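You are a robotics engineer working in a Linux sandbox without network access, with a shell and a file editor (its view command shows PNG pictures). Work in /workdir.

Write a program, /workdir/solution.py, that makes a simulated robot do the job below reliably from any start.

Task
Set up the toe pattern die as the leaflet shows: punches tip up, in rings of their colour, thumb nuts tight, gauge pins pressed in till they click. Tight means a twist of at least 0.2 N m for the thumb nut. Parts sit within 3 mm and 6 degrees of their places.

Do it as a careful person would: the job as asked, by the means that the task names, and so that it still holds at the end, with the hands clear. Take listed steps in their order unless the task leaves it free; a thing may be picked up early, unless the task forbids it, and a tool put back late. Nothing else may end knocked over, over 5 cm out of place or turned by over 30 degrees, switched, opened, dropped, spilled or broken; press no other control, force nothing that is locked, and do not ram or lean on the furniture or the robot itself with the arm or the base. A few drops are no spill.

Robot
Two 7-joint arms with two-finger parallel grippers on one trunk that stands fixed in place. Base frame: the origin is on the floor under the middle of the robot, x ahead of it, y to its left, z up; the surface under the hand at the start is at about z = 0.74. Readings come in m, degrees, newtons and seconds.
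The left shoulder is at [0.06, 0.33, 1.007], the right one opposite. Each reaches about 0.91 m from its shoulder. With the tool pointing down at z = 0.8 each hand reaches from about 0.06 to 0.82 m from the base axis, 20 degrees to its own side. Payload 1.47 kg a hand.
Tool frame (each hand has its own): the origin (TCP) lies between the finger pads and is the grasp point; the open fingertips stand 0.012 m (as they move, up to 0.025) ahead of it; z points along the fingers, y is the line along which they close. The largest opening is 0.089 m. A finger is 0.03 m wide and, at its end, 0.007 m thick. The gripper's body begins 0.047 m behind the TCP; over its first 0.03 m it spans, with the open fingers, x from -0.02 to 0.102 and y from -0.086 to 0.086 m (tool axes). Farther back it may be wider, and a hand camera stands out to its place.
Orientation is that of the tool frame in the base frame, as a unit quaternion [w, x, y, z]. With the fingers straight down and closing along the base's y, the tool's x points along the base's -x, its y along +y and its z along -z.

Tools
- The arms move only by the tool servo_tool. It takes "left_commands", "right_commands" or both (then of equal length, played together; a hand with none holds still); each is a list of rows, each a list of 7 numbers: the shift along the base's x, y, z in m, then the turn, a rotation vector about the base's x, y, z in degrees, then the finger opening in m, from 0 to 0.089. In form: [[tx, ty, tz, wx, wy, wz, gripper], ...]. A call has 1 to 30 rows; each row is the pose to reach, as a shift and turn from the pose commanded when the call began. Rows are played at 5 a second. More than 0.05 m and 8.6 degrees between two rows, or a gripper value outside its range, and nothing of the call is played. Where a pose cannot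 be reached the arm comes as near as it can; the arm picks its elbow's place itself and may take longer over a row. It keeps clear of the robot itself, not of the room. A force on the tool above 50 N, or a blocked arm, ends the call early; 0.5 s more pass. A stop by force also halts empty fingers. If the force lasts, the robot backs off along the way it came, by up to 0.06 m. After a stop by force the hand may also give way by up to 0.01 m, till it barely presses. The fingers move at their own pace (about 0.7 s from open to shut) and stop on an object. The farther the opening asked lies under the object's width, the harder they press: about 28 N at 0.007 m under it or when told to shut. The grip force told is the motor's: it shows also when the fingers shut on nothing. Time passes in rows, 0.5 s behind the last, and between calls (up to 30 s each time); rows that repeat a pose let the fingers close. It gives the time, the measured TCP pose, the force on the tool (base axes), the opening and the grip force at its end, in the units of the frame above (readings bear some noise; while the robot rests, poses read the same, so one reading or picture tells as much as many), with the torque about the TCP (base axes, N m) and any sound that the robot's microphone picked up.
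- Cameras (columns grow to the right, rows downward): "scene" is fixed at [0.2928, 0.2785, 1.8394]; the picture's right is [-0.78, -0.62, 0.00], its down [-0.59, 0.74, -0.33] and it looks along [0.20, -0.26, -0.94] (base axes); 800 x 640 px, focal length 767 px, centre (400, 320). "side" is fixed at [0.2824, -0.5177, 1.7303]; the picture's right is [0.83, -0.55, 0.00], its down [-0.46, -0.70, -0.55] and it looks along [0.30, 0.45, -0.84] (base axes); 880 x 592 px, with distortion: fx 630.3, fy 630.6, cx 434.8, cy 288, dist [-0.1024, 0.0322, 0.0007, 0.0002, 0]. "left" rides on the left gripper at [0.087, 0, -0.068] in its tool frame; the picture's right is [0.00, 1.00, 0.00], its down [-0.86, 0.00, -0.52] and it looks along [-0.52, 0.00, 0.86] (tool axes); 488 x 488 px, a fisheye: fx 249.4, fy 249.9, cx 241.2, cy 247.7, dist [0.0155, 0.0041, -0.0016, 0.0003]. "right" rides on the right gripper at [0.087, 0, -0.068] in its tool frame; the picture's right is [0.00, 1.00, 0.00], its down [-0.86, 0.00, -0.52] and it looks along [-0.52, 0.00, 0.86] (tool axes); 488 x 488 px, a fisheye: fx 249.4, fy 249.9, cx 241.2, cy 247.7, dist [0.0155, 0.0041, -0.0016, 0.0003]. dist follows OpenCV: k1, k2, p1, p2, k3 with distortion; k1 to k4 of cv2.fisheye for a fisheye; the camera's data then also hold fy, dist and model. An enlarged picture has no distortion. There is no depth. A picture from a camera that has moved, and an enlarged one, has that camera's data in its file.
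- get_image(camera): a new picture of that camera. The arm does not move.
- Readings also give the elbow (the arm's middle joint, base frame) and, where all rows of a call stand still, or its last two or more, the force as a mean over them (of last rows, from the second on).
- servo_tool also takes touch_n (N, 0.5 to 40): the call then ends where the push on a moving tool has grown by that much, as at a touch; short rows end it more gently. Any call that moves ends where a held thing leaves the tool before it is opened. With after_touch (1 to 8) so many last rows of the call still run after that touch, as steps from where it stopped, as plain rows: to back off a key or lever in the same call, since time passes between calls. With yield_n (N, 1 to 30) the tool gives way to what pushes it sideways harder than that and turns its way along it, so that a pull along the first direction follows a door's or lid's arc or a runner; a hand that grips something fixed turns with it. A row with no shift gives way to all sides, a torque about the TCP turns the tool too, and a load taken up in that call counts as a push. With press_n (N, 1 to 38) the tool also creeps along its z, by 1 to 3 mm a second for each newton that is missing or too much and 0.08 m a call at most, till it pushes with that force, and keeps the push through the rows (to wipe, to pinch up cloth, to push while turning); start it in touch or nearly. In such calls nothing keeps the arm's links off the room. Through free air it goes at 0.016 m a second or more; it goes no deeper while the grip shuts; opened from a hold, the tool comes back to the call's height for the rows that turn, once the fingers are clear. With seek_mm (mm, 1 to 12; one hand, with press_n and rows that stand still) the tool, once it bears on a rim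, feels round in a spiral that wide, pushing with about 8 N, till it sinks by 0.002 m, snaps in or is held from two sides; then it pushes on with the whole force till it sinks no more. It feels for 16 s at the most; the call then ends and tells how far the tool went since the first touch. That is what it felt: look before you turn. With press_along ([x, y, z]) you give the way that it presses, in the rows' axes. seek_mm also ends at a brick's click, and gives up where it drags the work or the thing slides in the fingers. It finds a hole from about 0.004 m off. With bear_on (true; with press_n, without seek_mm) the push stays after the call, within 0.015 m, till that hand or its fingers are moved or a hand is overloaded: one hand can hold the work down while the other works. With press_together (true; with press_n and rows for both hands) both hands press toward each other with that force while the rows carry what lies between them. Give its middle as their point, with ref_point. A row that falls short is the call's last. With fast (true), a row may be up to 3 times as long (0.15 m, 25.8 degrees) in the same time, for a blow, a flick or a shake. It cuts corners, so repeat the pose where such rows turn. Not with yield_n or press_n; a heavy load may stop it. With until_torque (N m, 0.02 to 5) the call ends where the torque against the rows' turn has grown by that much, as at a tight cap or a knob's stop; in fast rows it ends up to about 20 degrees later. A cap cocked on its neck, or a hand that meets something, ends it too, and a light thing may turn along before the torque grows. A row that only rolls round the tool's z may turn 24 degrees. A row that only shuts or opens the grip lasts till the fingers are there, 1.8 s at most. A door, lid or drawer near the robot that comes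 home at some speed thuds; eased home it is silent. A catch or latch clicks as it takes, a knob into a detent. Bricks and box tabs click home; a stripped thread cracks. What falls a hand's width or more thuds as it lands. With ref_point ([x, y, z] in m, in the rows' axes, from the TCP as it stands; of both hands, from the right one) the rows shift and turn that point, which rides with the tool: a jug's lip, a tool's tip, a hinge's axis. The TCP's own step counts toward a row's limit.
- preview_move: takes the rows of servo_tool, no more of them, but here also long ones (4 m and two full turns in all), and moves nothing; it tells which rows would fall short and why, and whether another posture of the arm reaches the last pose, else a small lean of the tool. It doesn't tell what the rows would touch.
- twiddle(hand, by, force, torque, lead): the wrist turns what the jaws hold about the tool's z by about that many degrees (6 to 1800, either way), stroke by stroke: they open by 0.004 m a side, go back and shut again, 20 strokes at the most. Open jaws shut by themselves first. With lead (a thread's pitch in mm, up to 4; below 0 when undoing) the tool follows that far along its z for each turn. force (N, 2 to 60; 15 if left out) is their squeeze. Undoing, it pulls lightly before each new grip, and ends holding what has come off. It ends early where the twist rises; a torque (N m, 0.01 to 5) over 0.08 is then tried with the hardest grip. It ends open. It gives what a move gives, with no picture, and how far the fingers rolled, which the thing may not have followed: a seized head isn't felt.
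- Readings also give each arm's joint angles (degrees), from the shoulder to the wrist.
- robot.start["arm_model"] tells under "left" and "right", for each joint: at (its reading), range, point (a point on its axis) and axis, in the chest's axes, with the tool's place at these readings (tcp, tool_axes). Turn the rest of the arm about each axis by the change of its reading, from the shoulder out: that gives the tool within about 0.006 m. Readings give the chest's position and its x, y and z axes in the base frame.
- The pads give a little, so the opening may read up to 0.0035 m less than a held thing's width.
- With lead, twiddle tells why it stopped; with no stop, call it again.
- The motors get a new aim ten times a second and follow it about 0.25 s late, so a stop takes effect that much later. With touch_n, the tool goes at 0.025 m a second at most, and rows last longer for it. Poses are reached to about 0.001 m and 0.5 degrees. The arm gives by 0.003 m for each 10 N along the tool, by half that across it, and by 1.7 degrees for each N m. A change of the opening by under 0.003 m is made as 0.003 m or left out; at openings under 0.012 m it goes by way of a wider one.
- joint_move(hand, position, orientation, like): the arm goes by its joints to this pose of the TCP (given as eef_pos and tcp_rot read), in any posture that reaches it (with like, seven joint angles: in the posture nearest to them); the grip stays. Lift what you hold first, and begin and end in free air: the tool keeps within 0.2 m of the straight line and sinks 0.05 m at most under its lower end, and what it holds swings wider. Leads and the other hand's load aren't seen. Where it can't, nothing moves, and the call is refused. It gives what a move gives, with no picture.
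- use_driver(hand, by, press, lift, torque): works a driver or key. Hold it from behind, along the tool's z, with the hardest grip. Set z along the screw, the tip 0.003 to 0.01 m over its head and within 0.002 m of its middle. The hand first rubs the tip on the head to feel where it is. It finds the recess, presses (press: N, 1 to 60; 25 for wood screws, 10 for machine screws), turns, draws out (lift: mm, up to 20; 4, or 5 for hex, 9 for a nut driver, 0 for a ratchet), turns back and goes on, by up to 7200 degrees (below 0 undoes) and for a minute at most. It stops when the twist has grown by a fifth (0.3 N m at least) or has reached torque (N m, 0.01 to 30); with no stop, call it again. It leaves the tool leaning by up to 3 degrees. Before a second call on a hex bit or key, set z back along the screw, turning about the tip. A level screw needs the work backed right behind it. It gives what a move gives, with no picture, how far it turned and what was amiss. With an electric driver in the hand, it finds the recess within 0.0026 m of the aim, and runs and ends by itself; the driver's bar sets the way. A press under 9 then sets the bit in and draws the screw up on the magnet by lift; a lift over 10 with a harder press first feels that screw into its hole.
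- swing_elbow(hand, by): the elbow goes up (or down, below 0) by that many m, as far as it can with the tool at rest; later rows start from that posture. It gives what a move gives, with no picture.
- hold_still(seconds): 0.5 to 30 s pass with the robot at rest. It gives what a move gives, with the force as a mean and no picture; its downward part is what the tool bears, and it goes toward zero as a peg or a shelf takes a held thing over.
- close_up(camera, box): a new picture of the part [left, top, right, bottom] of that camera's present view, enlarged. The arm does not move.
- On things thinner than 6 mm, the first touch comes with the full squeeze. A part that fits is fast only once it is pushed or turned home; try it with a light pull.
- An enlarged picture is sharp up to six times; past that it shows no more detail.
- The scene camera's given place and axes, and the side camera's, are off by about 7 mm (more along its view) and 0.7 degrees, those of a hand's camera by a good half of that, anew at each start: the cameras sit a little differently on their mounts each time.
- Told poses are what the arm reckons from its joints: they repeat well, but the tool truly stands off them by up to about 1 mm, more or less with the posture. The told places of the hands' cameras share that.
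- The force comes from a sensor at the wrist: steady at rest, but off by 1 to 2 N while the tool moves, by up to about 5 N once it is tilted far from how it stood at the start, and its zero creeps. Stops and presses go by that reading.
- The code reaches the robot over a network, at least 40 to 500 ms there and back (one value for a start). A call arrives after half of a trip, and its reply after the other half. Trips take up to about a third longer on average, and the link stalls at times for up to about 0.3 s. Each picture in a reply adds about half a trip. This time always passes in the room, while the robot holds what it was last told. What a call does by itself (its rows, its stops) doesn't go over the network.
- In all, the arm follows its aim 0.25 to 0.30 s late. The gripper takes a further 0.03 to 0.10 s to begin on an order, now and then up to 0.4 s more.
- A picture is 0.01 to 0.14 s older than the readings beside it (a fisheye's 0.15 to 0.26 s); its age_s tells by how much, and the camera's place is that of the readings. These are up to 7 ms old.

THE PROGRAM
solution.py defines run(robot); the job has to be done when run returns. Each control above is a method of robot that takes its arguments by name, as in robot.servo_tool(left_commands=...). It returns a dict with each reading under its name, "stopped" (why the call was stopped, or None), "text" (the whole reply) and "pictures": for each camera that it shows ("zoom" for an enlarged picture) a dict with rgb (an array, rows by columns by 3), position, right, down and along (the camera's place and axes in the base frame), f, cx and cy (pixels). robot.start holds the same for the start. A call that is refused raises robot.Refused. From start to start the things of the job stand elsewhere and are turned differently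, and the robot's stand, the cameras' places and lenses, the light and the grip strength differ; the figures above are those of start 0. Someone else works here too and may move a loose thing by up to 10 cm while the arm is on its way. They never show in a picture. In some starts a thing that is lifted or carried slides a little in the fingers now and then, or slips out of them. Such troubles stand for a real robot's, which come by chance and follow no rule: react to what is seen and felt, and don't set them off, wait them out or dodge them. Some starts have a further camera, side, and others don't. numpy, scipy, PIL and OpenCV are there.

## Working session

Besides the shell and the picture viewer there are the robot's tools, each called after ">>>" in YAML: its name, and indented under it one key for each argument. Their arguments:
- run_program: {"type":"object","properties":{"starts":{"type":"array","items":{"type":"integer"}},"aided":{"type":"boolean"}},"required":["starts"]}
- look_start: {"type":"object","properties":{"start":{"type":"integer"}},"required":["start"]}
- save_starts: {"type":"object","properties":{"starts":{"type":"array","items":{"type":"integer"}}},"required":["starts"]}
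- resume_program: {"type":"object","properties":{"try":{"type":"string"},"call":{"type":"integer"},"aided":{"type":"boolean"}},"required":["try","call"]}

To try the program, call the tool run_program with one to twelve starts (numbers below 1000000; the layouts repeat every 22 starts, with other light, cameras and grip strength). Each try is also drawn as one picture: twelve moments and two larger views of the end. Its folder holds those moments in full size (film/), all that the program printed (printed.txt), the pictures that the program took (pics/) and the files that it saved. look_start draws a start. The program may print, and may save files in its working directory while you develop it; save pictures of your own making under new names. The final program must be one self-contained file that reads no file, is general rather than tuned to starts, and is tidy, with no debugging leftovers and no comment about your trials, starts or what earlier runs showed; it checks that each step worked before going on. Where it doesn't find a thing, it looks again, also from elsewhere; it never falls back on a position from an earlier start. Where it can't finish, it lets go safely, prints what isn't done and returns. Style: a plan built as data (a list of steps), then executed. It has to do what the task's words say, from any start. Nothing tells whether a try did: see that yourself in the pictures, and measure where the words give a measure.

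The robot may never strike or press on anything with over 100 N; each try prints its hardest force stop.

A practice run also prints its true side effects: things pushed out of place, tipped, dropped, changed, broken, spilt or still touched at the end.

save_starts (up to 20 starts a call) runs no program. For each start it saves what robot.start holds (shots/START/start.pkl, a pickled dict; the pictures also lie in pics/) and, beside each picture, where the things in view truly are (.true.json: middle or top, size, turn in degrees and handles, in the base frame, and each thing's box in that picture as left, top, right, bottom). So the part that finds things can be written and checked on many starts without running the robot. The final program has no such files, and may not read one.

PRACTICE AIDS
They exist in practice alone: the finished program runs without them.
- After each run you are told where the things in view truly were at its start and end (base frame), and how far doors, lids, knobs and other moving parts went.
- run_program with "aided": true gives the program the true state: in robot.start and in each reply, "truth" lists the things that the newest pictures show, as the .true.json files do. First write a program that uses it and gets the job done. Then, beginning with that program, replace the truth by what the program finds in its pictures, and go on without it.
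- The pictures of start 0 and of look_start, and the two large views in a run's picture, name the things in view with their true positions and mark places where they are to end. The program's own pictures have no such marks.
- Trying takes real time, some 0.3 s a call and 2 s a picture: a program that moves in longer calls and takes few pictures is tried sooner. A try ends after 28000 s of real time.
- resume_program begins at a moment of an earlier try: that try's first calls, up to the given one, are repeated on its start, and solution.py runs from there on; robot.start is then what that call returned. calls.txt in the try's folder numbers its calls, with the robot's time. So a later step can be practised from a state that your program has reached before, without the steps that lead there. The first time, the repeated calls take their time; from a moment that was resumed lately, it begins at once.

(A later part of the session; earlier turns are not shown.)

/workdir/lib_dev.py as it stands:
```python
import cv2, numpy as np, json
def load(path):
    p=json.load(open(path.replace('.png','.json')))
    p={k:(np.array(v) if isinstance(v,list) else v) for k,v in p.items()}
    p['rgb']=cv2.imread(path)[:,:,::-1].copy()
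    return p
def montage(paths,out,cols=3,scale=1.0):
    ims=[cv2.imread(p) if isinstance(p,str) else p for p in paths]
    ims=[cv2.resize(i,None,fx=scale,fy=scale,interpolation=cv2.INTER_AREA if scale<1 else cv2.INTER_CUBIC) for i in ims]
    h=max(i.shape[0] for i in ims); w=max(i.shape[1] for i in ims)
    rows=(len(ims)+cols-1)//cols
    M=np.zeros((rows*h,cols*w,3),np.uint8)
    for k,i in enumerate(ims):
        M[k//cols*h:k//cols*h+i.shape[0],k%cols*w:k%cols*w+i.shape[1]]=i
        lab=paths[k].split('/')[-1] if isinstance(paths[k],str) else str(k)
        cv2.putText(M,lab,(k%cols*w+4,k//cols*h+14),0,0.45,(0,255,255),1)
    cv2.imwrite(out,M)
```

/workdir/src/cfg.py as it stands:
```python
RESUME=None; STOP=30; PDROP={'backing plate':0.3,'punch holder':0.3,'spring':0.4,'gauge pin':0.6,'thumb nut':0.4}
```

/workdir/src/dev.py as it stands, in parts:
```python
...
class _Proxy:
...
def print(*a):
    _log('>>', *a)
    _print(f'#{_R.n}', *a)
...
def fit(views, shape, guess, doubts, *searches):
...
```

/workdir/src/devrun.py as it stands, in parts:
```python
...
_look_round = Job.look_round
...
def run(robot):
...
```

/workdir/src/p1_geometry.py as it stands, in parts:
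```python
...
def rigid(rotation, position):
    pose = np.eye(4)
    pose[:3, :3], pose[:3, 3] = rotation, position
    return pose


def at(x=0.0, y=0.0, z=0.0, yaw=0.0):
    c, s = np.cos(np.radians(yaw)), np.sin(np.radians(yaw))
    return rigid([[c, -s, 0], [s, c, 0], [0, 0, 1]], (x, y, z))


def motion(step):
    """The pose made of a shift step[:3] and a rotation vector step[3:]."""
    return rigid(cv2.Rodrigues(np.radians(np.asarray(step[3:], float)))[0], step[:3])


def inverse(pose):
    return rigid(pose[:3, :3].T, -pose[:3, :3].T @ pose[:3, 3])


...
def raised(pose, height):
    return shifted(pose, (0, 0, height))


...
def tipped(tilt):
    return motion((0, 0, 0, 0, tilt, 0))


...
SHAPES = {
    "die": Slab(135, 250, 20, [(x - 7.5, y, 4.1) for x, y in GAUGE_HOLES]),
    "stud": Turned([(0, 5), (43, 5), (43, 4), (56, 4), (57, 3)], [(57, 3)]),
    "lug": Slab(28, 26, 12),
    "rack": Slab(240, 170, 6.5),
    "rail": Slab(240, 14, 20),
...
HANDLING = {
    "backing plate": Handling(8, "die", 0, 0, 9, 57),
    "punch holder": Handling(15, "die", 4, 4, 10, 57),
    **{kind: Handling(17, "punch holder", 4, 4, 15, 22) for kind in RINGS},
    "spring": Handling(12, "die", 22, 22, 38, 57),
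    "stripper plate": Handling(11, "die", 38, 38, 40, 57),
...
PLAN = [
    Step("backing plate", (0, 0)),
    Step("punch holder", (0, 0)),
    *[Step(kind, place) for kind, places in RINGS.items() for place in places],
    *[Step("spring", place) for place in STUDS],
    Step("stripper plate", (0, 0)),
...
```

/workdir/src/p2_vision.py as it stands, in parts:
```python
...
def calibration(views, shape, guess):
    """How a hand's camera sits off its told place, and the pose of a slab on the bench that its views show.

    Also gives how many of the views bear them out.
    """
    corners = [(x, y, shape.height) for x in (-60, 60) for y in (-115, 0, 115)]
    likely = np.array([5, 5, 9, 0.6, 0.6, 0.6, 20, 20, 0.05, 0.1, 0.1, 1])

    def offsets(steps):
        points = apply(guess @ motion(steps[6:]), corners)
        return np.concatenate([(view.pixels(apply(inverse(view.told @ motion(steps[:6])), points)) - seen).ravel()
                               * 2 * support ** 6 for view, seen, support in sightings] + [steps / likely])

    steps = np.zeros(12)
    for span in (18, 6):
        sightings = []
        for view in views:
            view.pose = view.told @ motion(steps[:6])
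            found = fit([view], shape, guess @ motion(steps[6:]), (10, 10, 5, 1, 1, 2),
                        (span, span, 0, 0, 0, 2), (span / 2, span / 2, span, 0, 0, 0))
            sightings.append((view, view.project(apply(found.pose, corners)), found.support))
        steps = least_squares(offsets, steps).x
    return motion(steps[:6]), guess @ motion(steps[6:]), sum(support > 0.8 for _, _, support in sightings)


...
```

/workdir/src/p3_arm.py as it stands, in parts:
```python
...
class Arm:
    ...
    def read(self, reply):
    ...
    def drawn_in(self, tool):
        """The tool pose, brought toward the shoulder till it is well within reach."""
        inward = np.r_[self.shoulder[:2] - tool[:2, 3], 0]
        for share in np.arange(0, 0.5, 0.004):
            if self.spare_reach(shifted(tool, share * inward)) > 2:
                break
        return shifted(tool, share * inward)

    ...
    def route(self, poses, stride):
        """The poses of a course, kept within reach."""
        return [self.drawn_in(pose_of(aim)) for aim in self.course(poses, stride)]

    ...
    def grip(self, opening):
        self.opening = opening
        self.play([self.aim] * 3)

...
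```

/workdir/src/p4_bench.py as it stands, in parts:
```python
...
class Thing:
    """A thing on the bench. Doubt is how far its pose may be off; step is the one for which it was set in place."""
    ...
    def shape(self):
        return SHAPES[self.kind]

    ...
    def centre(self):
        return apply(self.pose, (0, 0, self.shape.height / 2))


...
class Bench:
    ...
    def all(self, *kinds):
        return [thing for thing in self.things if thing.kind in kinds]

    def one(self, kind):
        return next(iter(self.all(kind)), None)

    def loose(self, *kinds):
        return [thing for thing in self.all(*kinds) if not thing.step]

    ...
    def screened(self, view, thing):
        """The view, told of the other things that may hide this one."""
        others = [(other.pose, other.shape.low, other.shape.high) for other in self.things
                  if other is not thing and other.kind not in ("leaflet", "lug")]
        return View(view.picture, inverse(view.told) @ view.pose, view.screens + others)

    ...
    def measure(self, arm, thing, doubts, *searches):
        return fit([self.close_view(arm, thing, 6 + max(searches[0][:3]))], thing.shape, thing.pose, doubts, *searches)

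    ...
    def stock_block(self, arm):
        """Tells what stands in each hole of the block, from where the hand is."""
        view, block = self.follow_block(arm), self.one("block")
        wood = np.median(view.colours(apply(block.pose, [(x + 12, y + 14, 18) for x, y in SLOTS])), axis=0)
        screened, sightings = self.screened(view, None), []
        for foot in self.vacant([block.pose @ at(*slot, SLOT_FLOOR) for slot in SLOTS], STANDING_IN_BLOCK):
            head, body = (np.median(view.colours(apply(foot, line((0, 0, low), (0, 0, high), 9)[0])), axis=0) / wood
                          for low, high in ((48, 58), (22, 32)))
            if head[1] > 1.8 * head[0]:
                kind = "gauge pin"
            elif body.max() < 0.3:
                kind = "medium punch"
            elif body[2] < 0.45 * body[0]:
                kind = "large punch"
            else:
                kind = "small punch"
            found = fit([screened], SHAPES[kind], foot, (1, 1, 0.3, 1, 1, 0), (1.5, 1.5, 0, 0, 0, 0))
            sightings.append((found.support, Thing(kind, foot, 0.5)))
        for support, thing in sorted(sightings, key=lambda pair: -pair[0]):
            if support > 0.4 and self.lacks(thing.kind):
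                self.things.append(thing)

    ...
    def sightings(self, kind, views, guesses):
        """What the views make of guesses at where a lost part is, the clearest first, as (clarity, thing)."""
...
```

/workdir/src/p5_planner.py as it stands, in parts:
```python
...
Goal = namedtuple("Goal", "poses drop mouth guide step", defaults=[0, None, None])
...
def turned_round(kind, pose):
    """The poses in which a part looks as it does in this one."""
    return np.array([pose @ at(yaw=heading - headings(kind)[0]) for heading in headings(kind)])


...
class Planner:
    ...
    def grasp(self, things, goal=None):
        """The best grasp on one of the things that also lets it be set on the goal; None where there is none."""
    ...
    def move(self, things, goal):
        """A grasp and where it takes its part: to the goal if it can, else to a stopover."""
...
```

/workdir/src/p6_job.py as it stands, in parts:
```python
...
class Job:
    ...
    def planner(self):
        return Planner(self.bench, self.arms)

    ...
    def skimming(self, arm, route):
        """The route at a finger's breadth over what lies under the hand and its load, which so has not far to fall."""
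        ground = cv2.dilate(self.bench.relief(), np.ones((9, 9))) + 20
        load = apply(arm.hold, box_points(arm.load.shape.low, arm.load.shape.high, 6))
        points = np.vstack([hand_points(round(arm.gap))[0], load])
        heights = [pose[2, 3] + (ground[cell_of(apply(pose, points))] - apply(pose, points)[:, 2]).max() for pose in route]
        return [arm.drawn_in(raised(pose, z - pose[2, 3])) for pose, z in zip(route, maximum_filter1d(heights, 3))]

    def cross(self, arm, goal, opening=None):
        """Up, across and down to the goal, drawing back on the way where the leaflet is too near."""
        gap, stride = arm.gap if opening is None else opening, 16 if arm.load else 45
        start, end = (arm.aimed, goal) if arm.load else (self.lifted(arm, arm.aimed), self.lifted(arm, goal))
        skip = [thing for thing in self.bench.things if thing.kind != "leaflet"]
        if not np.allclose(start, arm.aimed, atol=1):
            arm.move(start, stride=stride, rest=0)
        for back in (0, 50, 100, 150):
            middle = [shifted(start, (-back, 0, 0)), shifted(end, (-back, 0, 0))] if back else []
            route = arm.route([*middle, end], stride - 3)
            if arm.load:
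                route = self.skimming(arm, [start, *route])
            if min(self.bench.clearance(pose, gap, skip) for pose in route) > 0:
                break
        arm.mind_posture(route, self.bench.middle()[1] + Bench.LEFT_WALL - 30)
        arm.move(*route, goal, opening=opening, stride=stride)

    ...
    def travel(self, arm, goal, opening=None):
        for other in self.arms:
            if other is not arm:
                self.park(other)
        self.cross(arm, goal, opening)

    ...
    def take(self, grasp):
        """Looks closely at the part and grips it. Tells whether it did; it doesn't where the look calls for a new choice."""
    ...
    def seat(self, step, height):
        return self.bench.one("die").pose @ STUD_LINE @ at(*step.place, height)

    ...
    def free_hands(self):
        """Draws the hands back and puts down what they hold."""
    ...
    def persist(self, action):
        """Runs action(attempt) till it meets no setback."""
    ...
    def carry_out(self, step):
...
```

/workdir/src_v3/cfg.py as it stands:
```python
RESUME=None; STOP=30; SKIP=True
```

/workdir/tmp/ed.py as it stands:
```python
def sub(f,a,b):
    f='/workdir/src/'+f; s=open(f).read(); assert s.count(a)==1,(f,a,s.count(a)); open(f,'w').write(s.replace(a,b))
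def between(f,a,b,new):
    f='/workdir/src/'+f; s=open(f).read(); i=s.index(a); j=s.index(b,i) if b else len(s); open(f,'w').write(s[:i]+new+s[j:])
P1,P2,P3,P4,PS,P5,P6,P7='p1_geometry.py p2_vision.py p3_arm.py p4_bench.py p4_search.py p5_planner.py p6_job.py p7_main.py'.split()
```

```bash
cd /workdir; python3 - <<'E'
from lib_dev import *
import glob
fs=[glob.glob(p)[0] for p in ['runs/026_start2011/f0327_319*.jpg','runs/026_start2011/f0367_326*.jpg']]
import subprocess
out=subprocess.run("grep -E 'f0(29|30|31|32)[0-9]_.*medium' runs/026_start2011/log.txt | cut -c1-120; sed -n '958,972p' runs/026_start2011/log.txt | grep sighting; sed -n '535,640p' runs/026_start2008/log.txt | grep -E 'sighting|f0.*small|feel|TOUCH|touch_n|servo r 3 ' | cut -c1-130",shell=True,capture_output=True,text=True).stdout; print(out)
fs+=sorted(glob.glob('runs/026_start2011/s03*.jpg'))[:0]
a=[f for f in sorted(glob.glob('runs/026_start2011/f03[012]*medium*.jpg'))][-4:-1]
print(a)
montage(fs+a,'tmp/a.png',3,0.8)
E
```

```text
    f0306_317_medium_punch sup 0.68/88 at [659.75, -219.35, 762.16] yaw -62.62 d [0.18, 0.78, -0.04, 0.28, -0.03, 0.0]
    f0320_318_medium_punch sup 0.49/158 at [501.7, -28.18, 743.79] yaw 90.30 d [0.21, -1.7, 1.89, -0.3, -0.09, 0.0]
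    f0327_319_medium_punch sup 0.47/139 at [653.04, -224.11, 781.93] yaw -0.99 d [2.1, 0.64, 1.27, -0.49, -2.91, 0.0]
  -- sighting medium punch 0.58 at [668.2, -237.2, 762.4] tilt 90 yaw 117
  -- sighting medium punch 0.58 at [668.2, -237.2, 762.4] tilt 90 yaw 117
  -- sighting medium punch 0.50 at [668.6, -238.1, 762.5] tilt 90 yaw -63
  -- sighting medium punch 0.43 at [668.4, -237.5, 762.3] tilt 90 yaw -62
  -- sighting medium punch 0.42 at [668.5, -237.8, 762.4] tilt 90 yaw 118
  -- sighting small punch 0.35 at [586.2, -255.1, 755.0] tilt 122 yaw -82
  -- sighting small punch 0.20 at [567.4, -267.9, 744.0] tilt 90 yaw 17
  -- sighting small punch 0.18 at [567.1, -266.6, 744.0] tilt 90 yaw 6
  -- sighting small punch 0.27 at [587.5, -254.3, 754.6] tilt 122 yaw -87
  -- sighting small punch 0.11 at [582.6, -254.6, 754.9] tilt 60 yaw 94
    f0249_117_small_punch sup 0.45/100 at [582.02, -236.38, 765.27] yaw -79.81 d [0.69, -4.48, -1.06, -5.81, -0.0, -3.65]
  #251 t490 servo r 11 {'touch_n': 5} p[584.7, -250.7, 780.8] g20.0 F[-0.4, -0.7, 1.5] j[-52, 52, 57, 108, -14, 47, -93] ey-0.50 
  #252 t492 servo r 3  p[584.3, -250.6, 780.0] g0.0 F[0.3, -0.2, 0.0] j[-52, 52, 57, 108, -14, 47, -93] ey-0.50 
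  #253 t494 servo r 3  p[584.3, -250.5, 780.0] g4.0 F[0.2, -0.2, 0.0] j[-52, 52, 57, 108, -14, 47, -93] ey-0.50 
  -- sighting small punch 0.46 at [586.6, -258.9, 748.5] tilt 112 yaw 106
  -- sighting small punch 0.44 at [586.1, -254.3, 752.4] tilt 120 yaw -84
  -- sighting small punch 0.42 at [585.3, -254.3, 752.9] tilt 118 yaw -81
  -- sighting small punch 0.17 at [588.4, -258.0, 748.2] tilt 112 yaw 109
  -- sighting small punch 0.11 at [588.2, -259.6, 748.4] tilt 68 yaw -74
  -- sighting small punch 0.31 at [588.4, -254.5, 752.5] tilt 118 yaw -89
  -- sighting small punch 0.06 at [587.7, -254.0, 752.0] tilt 60 yaw 99
    f0274_118_small_punch sup 0.39/95 at [584.63, -236.88, 761.87] yaw -86.38 d [0.02, -3.57, -0.02, -2.56, -0.01, -1.36]
  #276 t547 servo r 11 {'touch_n': 5} p[585.8, -254.7, 778.5] g20.4 F[0.2, -0.1, -0.2] j[-37, 39, 49, 112, -37, 46, -61] ey-0.43 
  #277 t549 servo r 3  p[585.8, -254.7, 778.5] g0.0 F[0.5, -0.1, -0.2] j[-37, 39, 49, 112, -37, 46, -61] ey-0.43 
  #278 t550 servo r 3  p[585.8, -254.7, 778.5] g4.0 F[0.3, -0.1, -0.3] j[-37, 39, 49, 112, -37, 46, -61] ey-0.43 
  -- sighting small punch 0.25 at [587.0, -254.1, 751.6] tilt 122 yaw -93
  -- sighting small punch 0.23 at [588.2, -258.8, 748.0] tilt 114 yaw 109
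  -- sighting small punch 0.21 at [568.9, -311.6, 762.3] tilt 90 yaw -94
  -- sighting small punch 0.18 at [587.2, -253.8, 751.6] tilt 123 yaw -87
  -- sighting small punch 0.13 at [586.3, -253.6, 751.5] tilt 59 yaw 93
  -- sighting small punch 0.31 at [587.4, -259.6, 748.5] tilt 66 yaw -75
  -- sighting small punch 0.21 at [587.5, -258.8, 748.0] tilt 114 yaw 103

['runs/026_start2011/f0306_317_medium_punch.jpg', 'runs/026_start2011/f0320_318_medium_punch.jpg']
```

View /workdir/tmp/a.png

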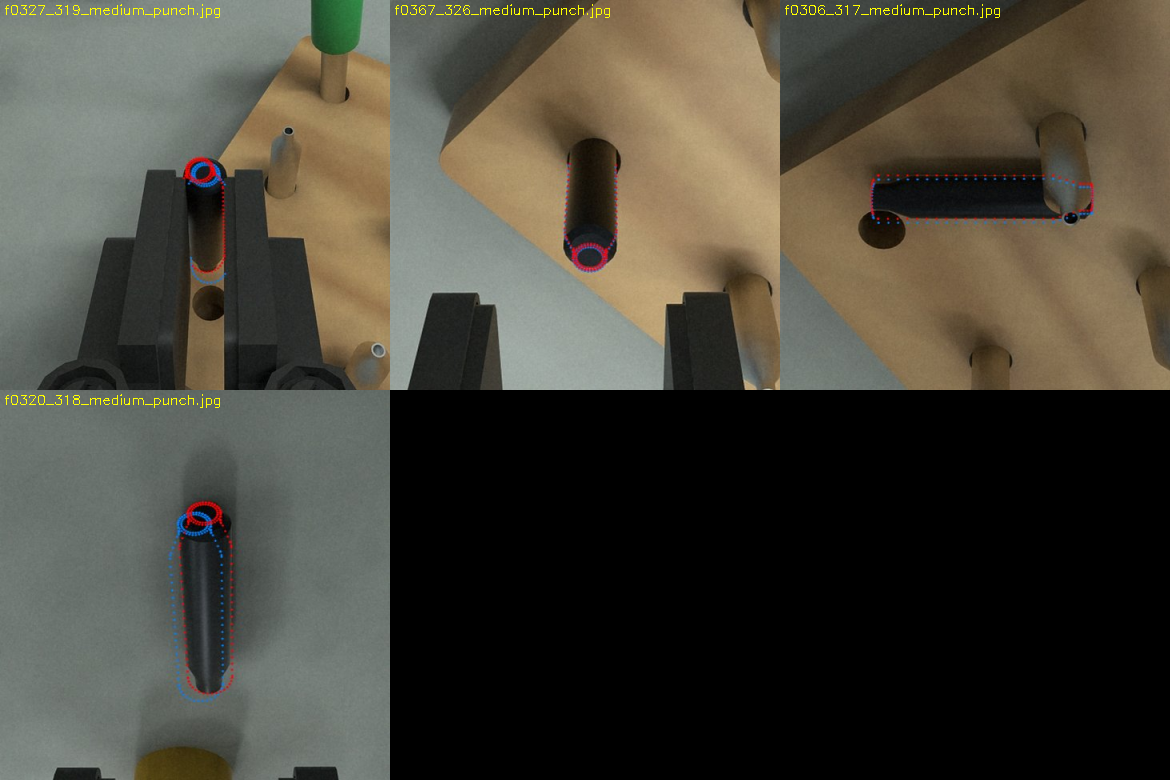

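```bash
cd /workdir; sed -n '928,945p' runs/026_start2006/log.txt | grep -E "sighting|close_up"; python3 - <<'E'
from lib_dev import *
import glob
fs=[glob.glob(p)[0] for p in ['runs/026_start2006/f0413_*.jpg','runs/026_start2006/f0416_*.jpg','runs/026_start2008/f0249_*.jpg','runs/026_start2008/f0274_*.jpg']]
montage(fs,'tmp/a.png',4,0.8)
s=sorted(glob.glob('runs/026_start2006/s04[23]*.jpg'))[0]; print(s)
a=cv2.imread('tmp/a.png'); b=cv2.imread(s); b=cv2.resize(b,(a.shape[1],a.shape[1]//2))
cv2.imwrite('tmp/a.png',np.vstack([a,b]))
E
```

```text
  #422 close_up {'camera': 'right', 'box': [115, 106, 340, 312]}
  #425 close_up {'camera': 'right', 'box': [116, 105, 341, 311]}
  -- sighting small punch 0.38 at [502.3, -62.7, 744.0] tilt 90 yaw 94
  -- sighting small punch 0.38 at [502.3, -62.7, 744.1] tilt 90 yaw 94
  -- sighting small punch 0.36 at [498.3, -61.9, 743.9] tilt 90 yaw 84
  #427 close_up {'camera': 'right', 'box': [194, 164, 291, 267]}
runs/026_start2006/s0425.jpg
```

View /workdir/tmp/a.png

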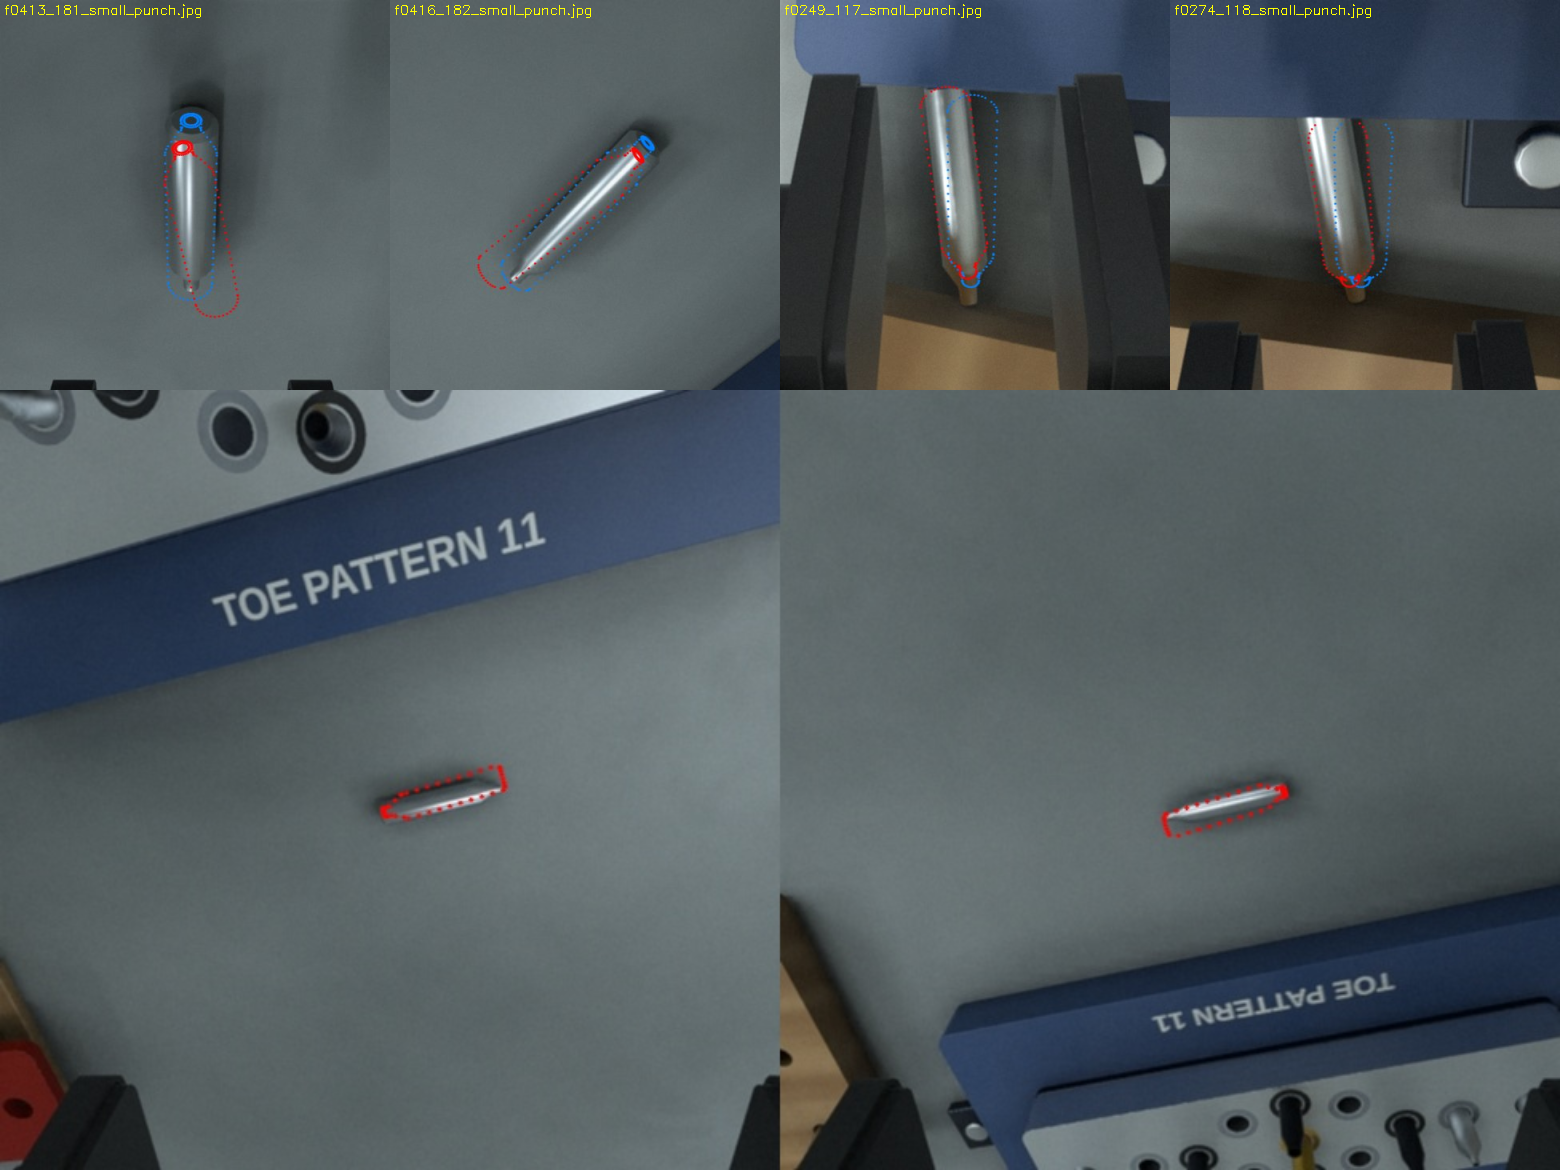

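```bash
cd /workdir; cat tmp/slips.py | head -40; python3 - <<'E'
import pickle,glob
for f in sorted(glob.glob('runs/025_start*/look*.pkl'))[:6]:
    d=pickle.load(open(f,'rb')); print(f,d['kind'],d['place'],len(d['truth'] or []))
    for t in (d['truth'] or [])[:30]:
        if 'punch' in t['name'] and 'holder' not in t['name']: last=t
    if d['truth']: print(last); break
E
python3 -c "
import json;d=json.load(open('/workdir/shots/0/pics/000_scene.true.json'));print(type(d));print([t for t in (d if isinstance(d,list) else d['things'])][8:11])"
```

```text
import sys,pickle,glob; sys.path.insert(0,'.')
from lib_dev import *
import os
exec(''.join(open(f).read() for f in sorted(glob.glob('src/p[1-9]*.py'))))
def p6(M): return np.round(np.r_[M[:3, 3], Rotation.from_matrix(M[:3, :3]).as_rotvec(degrees=True)], 2)
def loadslip(f):
    d=pickle.load(open(f,'rb')); vs=[]
    for v in d['views']:
        p=dict(v['pic']); p['rgb']=cv2.imdecode(p['rgb'],1); vs.append(View(p,v['corr'],v['screens']))
    d['views']=vs; b=Bench()
    for k,pose,doubt,placed in d['things']:
        t=Thing(k,pose,doubt); t.step=PLAN[0] if placed else None; b.things.append(t)
    d['bench']=b; d['f']=f
    name={'spring':'urethane spring'}.get(d['kind'],d['kind'])
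    known=[apply(t.pose,(0,0,t.shape.height/2)) for t in b.all(d['kind'])]
    d['strays']=[(np.array(t['centre'])*1e3,t.get('tilt',0),t['yaw']) for t in d['truth'] if t['name']==name and all(np.linalg.norm(np.array(t['centre'])*1e3-k)>5 for k in known)]
    return d
def crop(v,p,r=45,size=200):
    c=v.project(np.array([p]))[0]; s=r/v.pixel_size(p)
    M=np.array([[size/2/s,0,size/2-c[0]*size/2/s],[0,size/2/s,size/2-c[1]*size/2/s]])
    return cv2.warpAffine(np.ascontiguousarray(v.picture['rgb'][...,::-1]),M,(size,size),flags=cv2.INTER_CUBIC)
<class 'dict'>
[{'name': 'small punch', 'centre': [0.53, -0.267, 0.765], 'size': [0.008, 0.008, 0.04], 'yaw': -90.0, 'tilt': 0, 'foot_top_z': [0.745, 0.785], 'box': [495, 201, 502, 212]}, {'name': 'small punch', 'centre': [0.53, -0.307, 0.765], 'size': [0.008, 0.008, 0.04], 'yaw': -90.0, 'tilt': 0, 'foot_top_z': [0.745, 0.785], 'box': [510, 183, 517, 195]}, {'name': 'small punch', 'centre': [0.53, -0.347, 0.765], 'size': [0.008, 0.008, 0.04], 'yaw': -90.0, 'tilt': 0, 'foot_top_z': [0.745, 0.785], 'box': [524, 166, 531, 178]}]
```

```bash
cd /workdir; cp -r src src_v4; python3 - <<'E'
exec(open('/workdir/tmp/ed.py').read())
sub(P4,'''        screened, sightings = self.screened(view, None), []
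''','''        sightings = []
''')
sub(P4,'''            found = fit([screened], SHAPES[kind], foot, (1, 1, 0.3, 1, 1, 0), (1.5, 1.5, 0, 0, 0, 0))
            sightings.append((found.support, Thing(kind, foot, 0.5)))
''','''            thing = Thing(kind, foot, 0.5)
            sightings.append((self.measure(arm, thing, (1, 1, 0.3, 1, 1, 0), (1.5, 1.5, 0, 0, 0, 0)).support, thing))
''')
sub(P6,"np.ones((9, 9))) + 20","np.ones((9, 9))) + 13")
sub(P6,"16 if arm.load else 45","12 if arm.load else 45")
sub(P6,"route = arm.route([*middle, end], stride - 3)","route = arm.route([*middle, end], 0.8 * stride)")
E
cat > tmp/collect.py <<'E'

_rng = np.random.default_rng()
def _pack(views):
    out = []
    for v in views:
        pic = dict(v.picture); pic['rgb'] = cv2.imencode('.png', np.ascontiguousarray(pic['rgb']))[1]
        out.append(dict(pic=pic, corr=inverse(v.told) @ v.pose, screens=v.screens))
    return out
def _stray(job, kind, place):
    name = {'spring': 'urethane spring'}.get(kind, kind)
    known = [t.centre for t in job.bench.all(kind)]
    c = [t for t in _R.truth or [] if t['name'] == name and all(np.linalg.norm(np.array(t['centre']) * 1e3 - k) > 6 for k in known)]
    return min(c, key=lambda t: np.linalg.norm(np.array(t['centre'][:2]) * 1e3 - place), default=None)
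def run(robot):
    global _R
    _R = robot = _Proxy(robot)
    job = Job(robot); b = job.bench
    try:
        job.persist(job.find_die); job.persist(job.survey)
        for s in PLAN[:2]: job.carry_out(s)
        order = [3, 7, 8, 2, 9, 10, 18, 4, 11, 12]
        for k in order:
            step = PLAN[k]; h = HANDLING[step.kind]; rest = job.seat(step, h.rest)
            goal = Goal(turned_round(step.kind, rest), h.drop - h.rest, h.mouth - h.rest, b.one(h.guide), step)
            try:
                job.free_hands()
                things = [t for t in b.loose(step.kind) if not t.astray]
                g = job.planner().grasp(things, goal)
                if not g or not job.take(g): continue
                arm, thing = g.arm, g.thing
                foot = (arm.pose @ arm.hold)[:3, 3]; f = _rng.uniform(0.05, 1)
                p = foot * (1 - f) + rest[:3, 3] * f + np.r_[_rng.uniform(-15, 15, 2), 0]
                tilt = motion((0, 0, 0, *(_rng.uniform(11, 16) * np.array([np.cos(a := _rng.uniform(0, 6.3)), np.sin(a)])), 0))
                T = at(*p[:2], 800) @ tilt @ rigid((arm.pose @ arm.hold)[:3, :3], (0, 0, 0)) @ inverse(arm.hold)
                T = job.skimming(arm, [T, T])[0]
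                job.travel(arm, T)
                arm.load = None; arm.grip(arm.gap + 9); arm.grip(arm.opening); thing.pose = arm.pose @ arm.hold
                arm.move(arm.drawn_in(raised(arm.aimed, 45)))
            except Setback as e:
                print('setback', e)
                if 'slipped' not in str(e): continue
                thing = job.last
            job.last = thing; place = thing.centre[:2]; length = thing.shape.height; turn = next(job.turns)
            try:
                _R.truth = []
                wide = _look_round(job, place, 125 + 0.7 * length, turn); t = _stray(job, thing.kind, place)
                if not t:
                    robot.get_image(camera='scene'); t = _stray(job, thing.kind, place)
                if not t:
                    print('lost', thing.kind); continue
                c = np.array(t['centre']) * 1e3
                near = _look_round(job, c[:2], 15 + length, turn - np.copysign(50, turn)); t2 = _stray(job, thing.kind, c[:2]) or t
            except Setback as e:
                print('setback', e); continue
            _pickle.dump(dict(views=_pack(wide), near=_pack(near), kind=thing.kind, place=place, things=[(x.kind, x.pose, x.doubt, bool(x.step)) for x in b.things], t=t, t2=t2, truth=_R.truth, drop=thing.pose), open(f'look{_R.n:04d}.pkl', 'wb'))
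            print(thing.kind[:6], np.round(thing.pose[:3, 3]).astype(int).tolist(), '->', np.round(np.array(t2['centre']) * 1e3).astype(int).tolist(), t2['tilt'], t2['yaw'])
            c = np.array(t2['centre']) * 1e3
            best = b.sightings(thing.kind, near, [at(*c, y) @ tipped(t2['tilt']) @ at(z=-length / 2) for y in ([0] if t2['tilt'] < 3 else t2['yaw'] + np.arange(0, 360, 90))])
            b.things.append(best[0][1] if best else Thing(thing.kind, at(*c) @ at(z=-length / 2), 1, True))
    except Exception:
        print(_tb.format_exc()[-600:])
E
echo "RESUME=None; STOP=30" > src/cfg.py; ./build.sh src/dev.py src/devrun.py src/cfg.py tmp/collect.py
```

```text
(no output)
```

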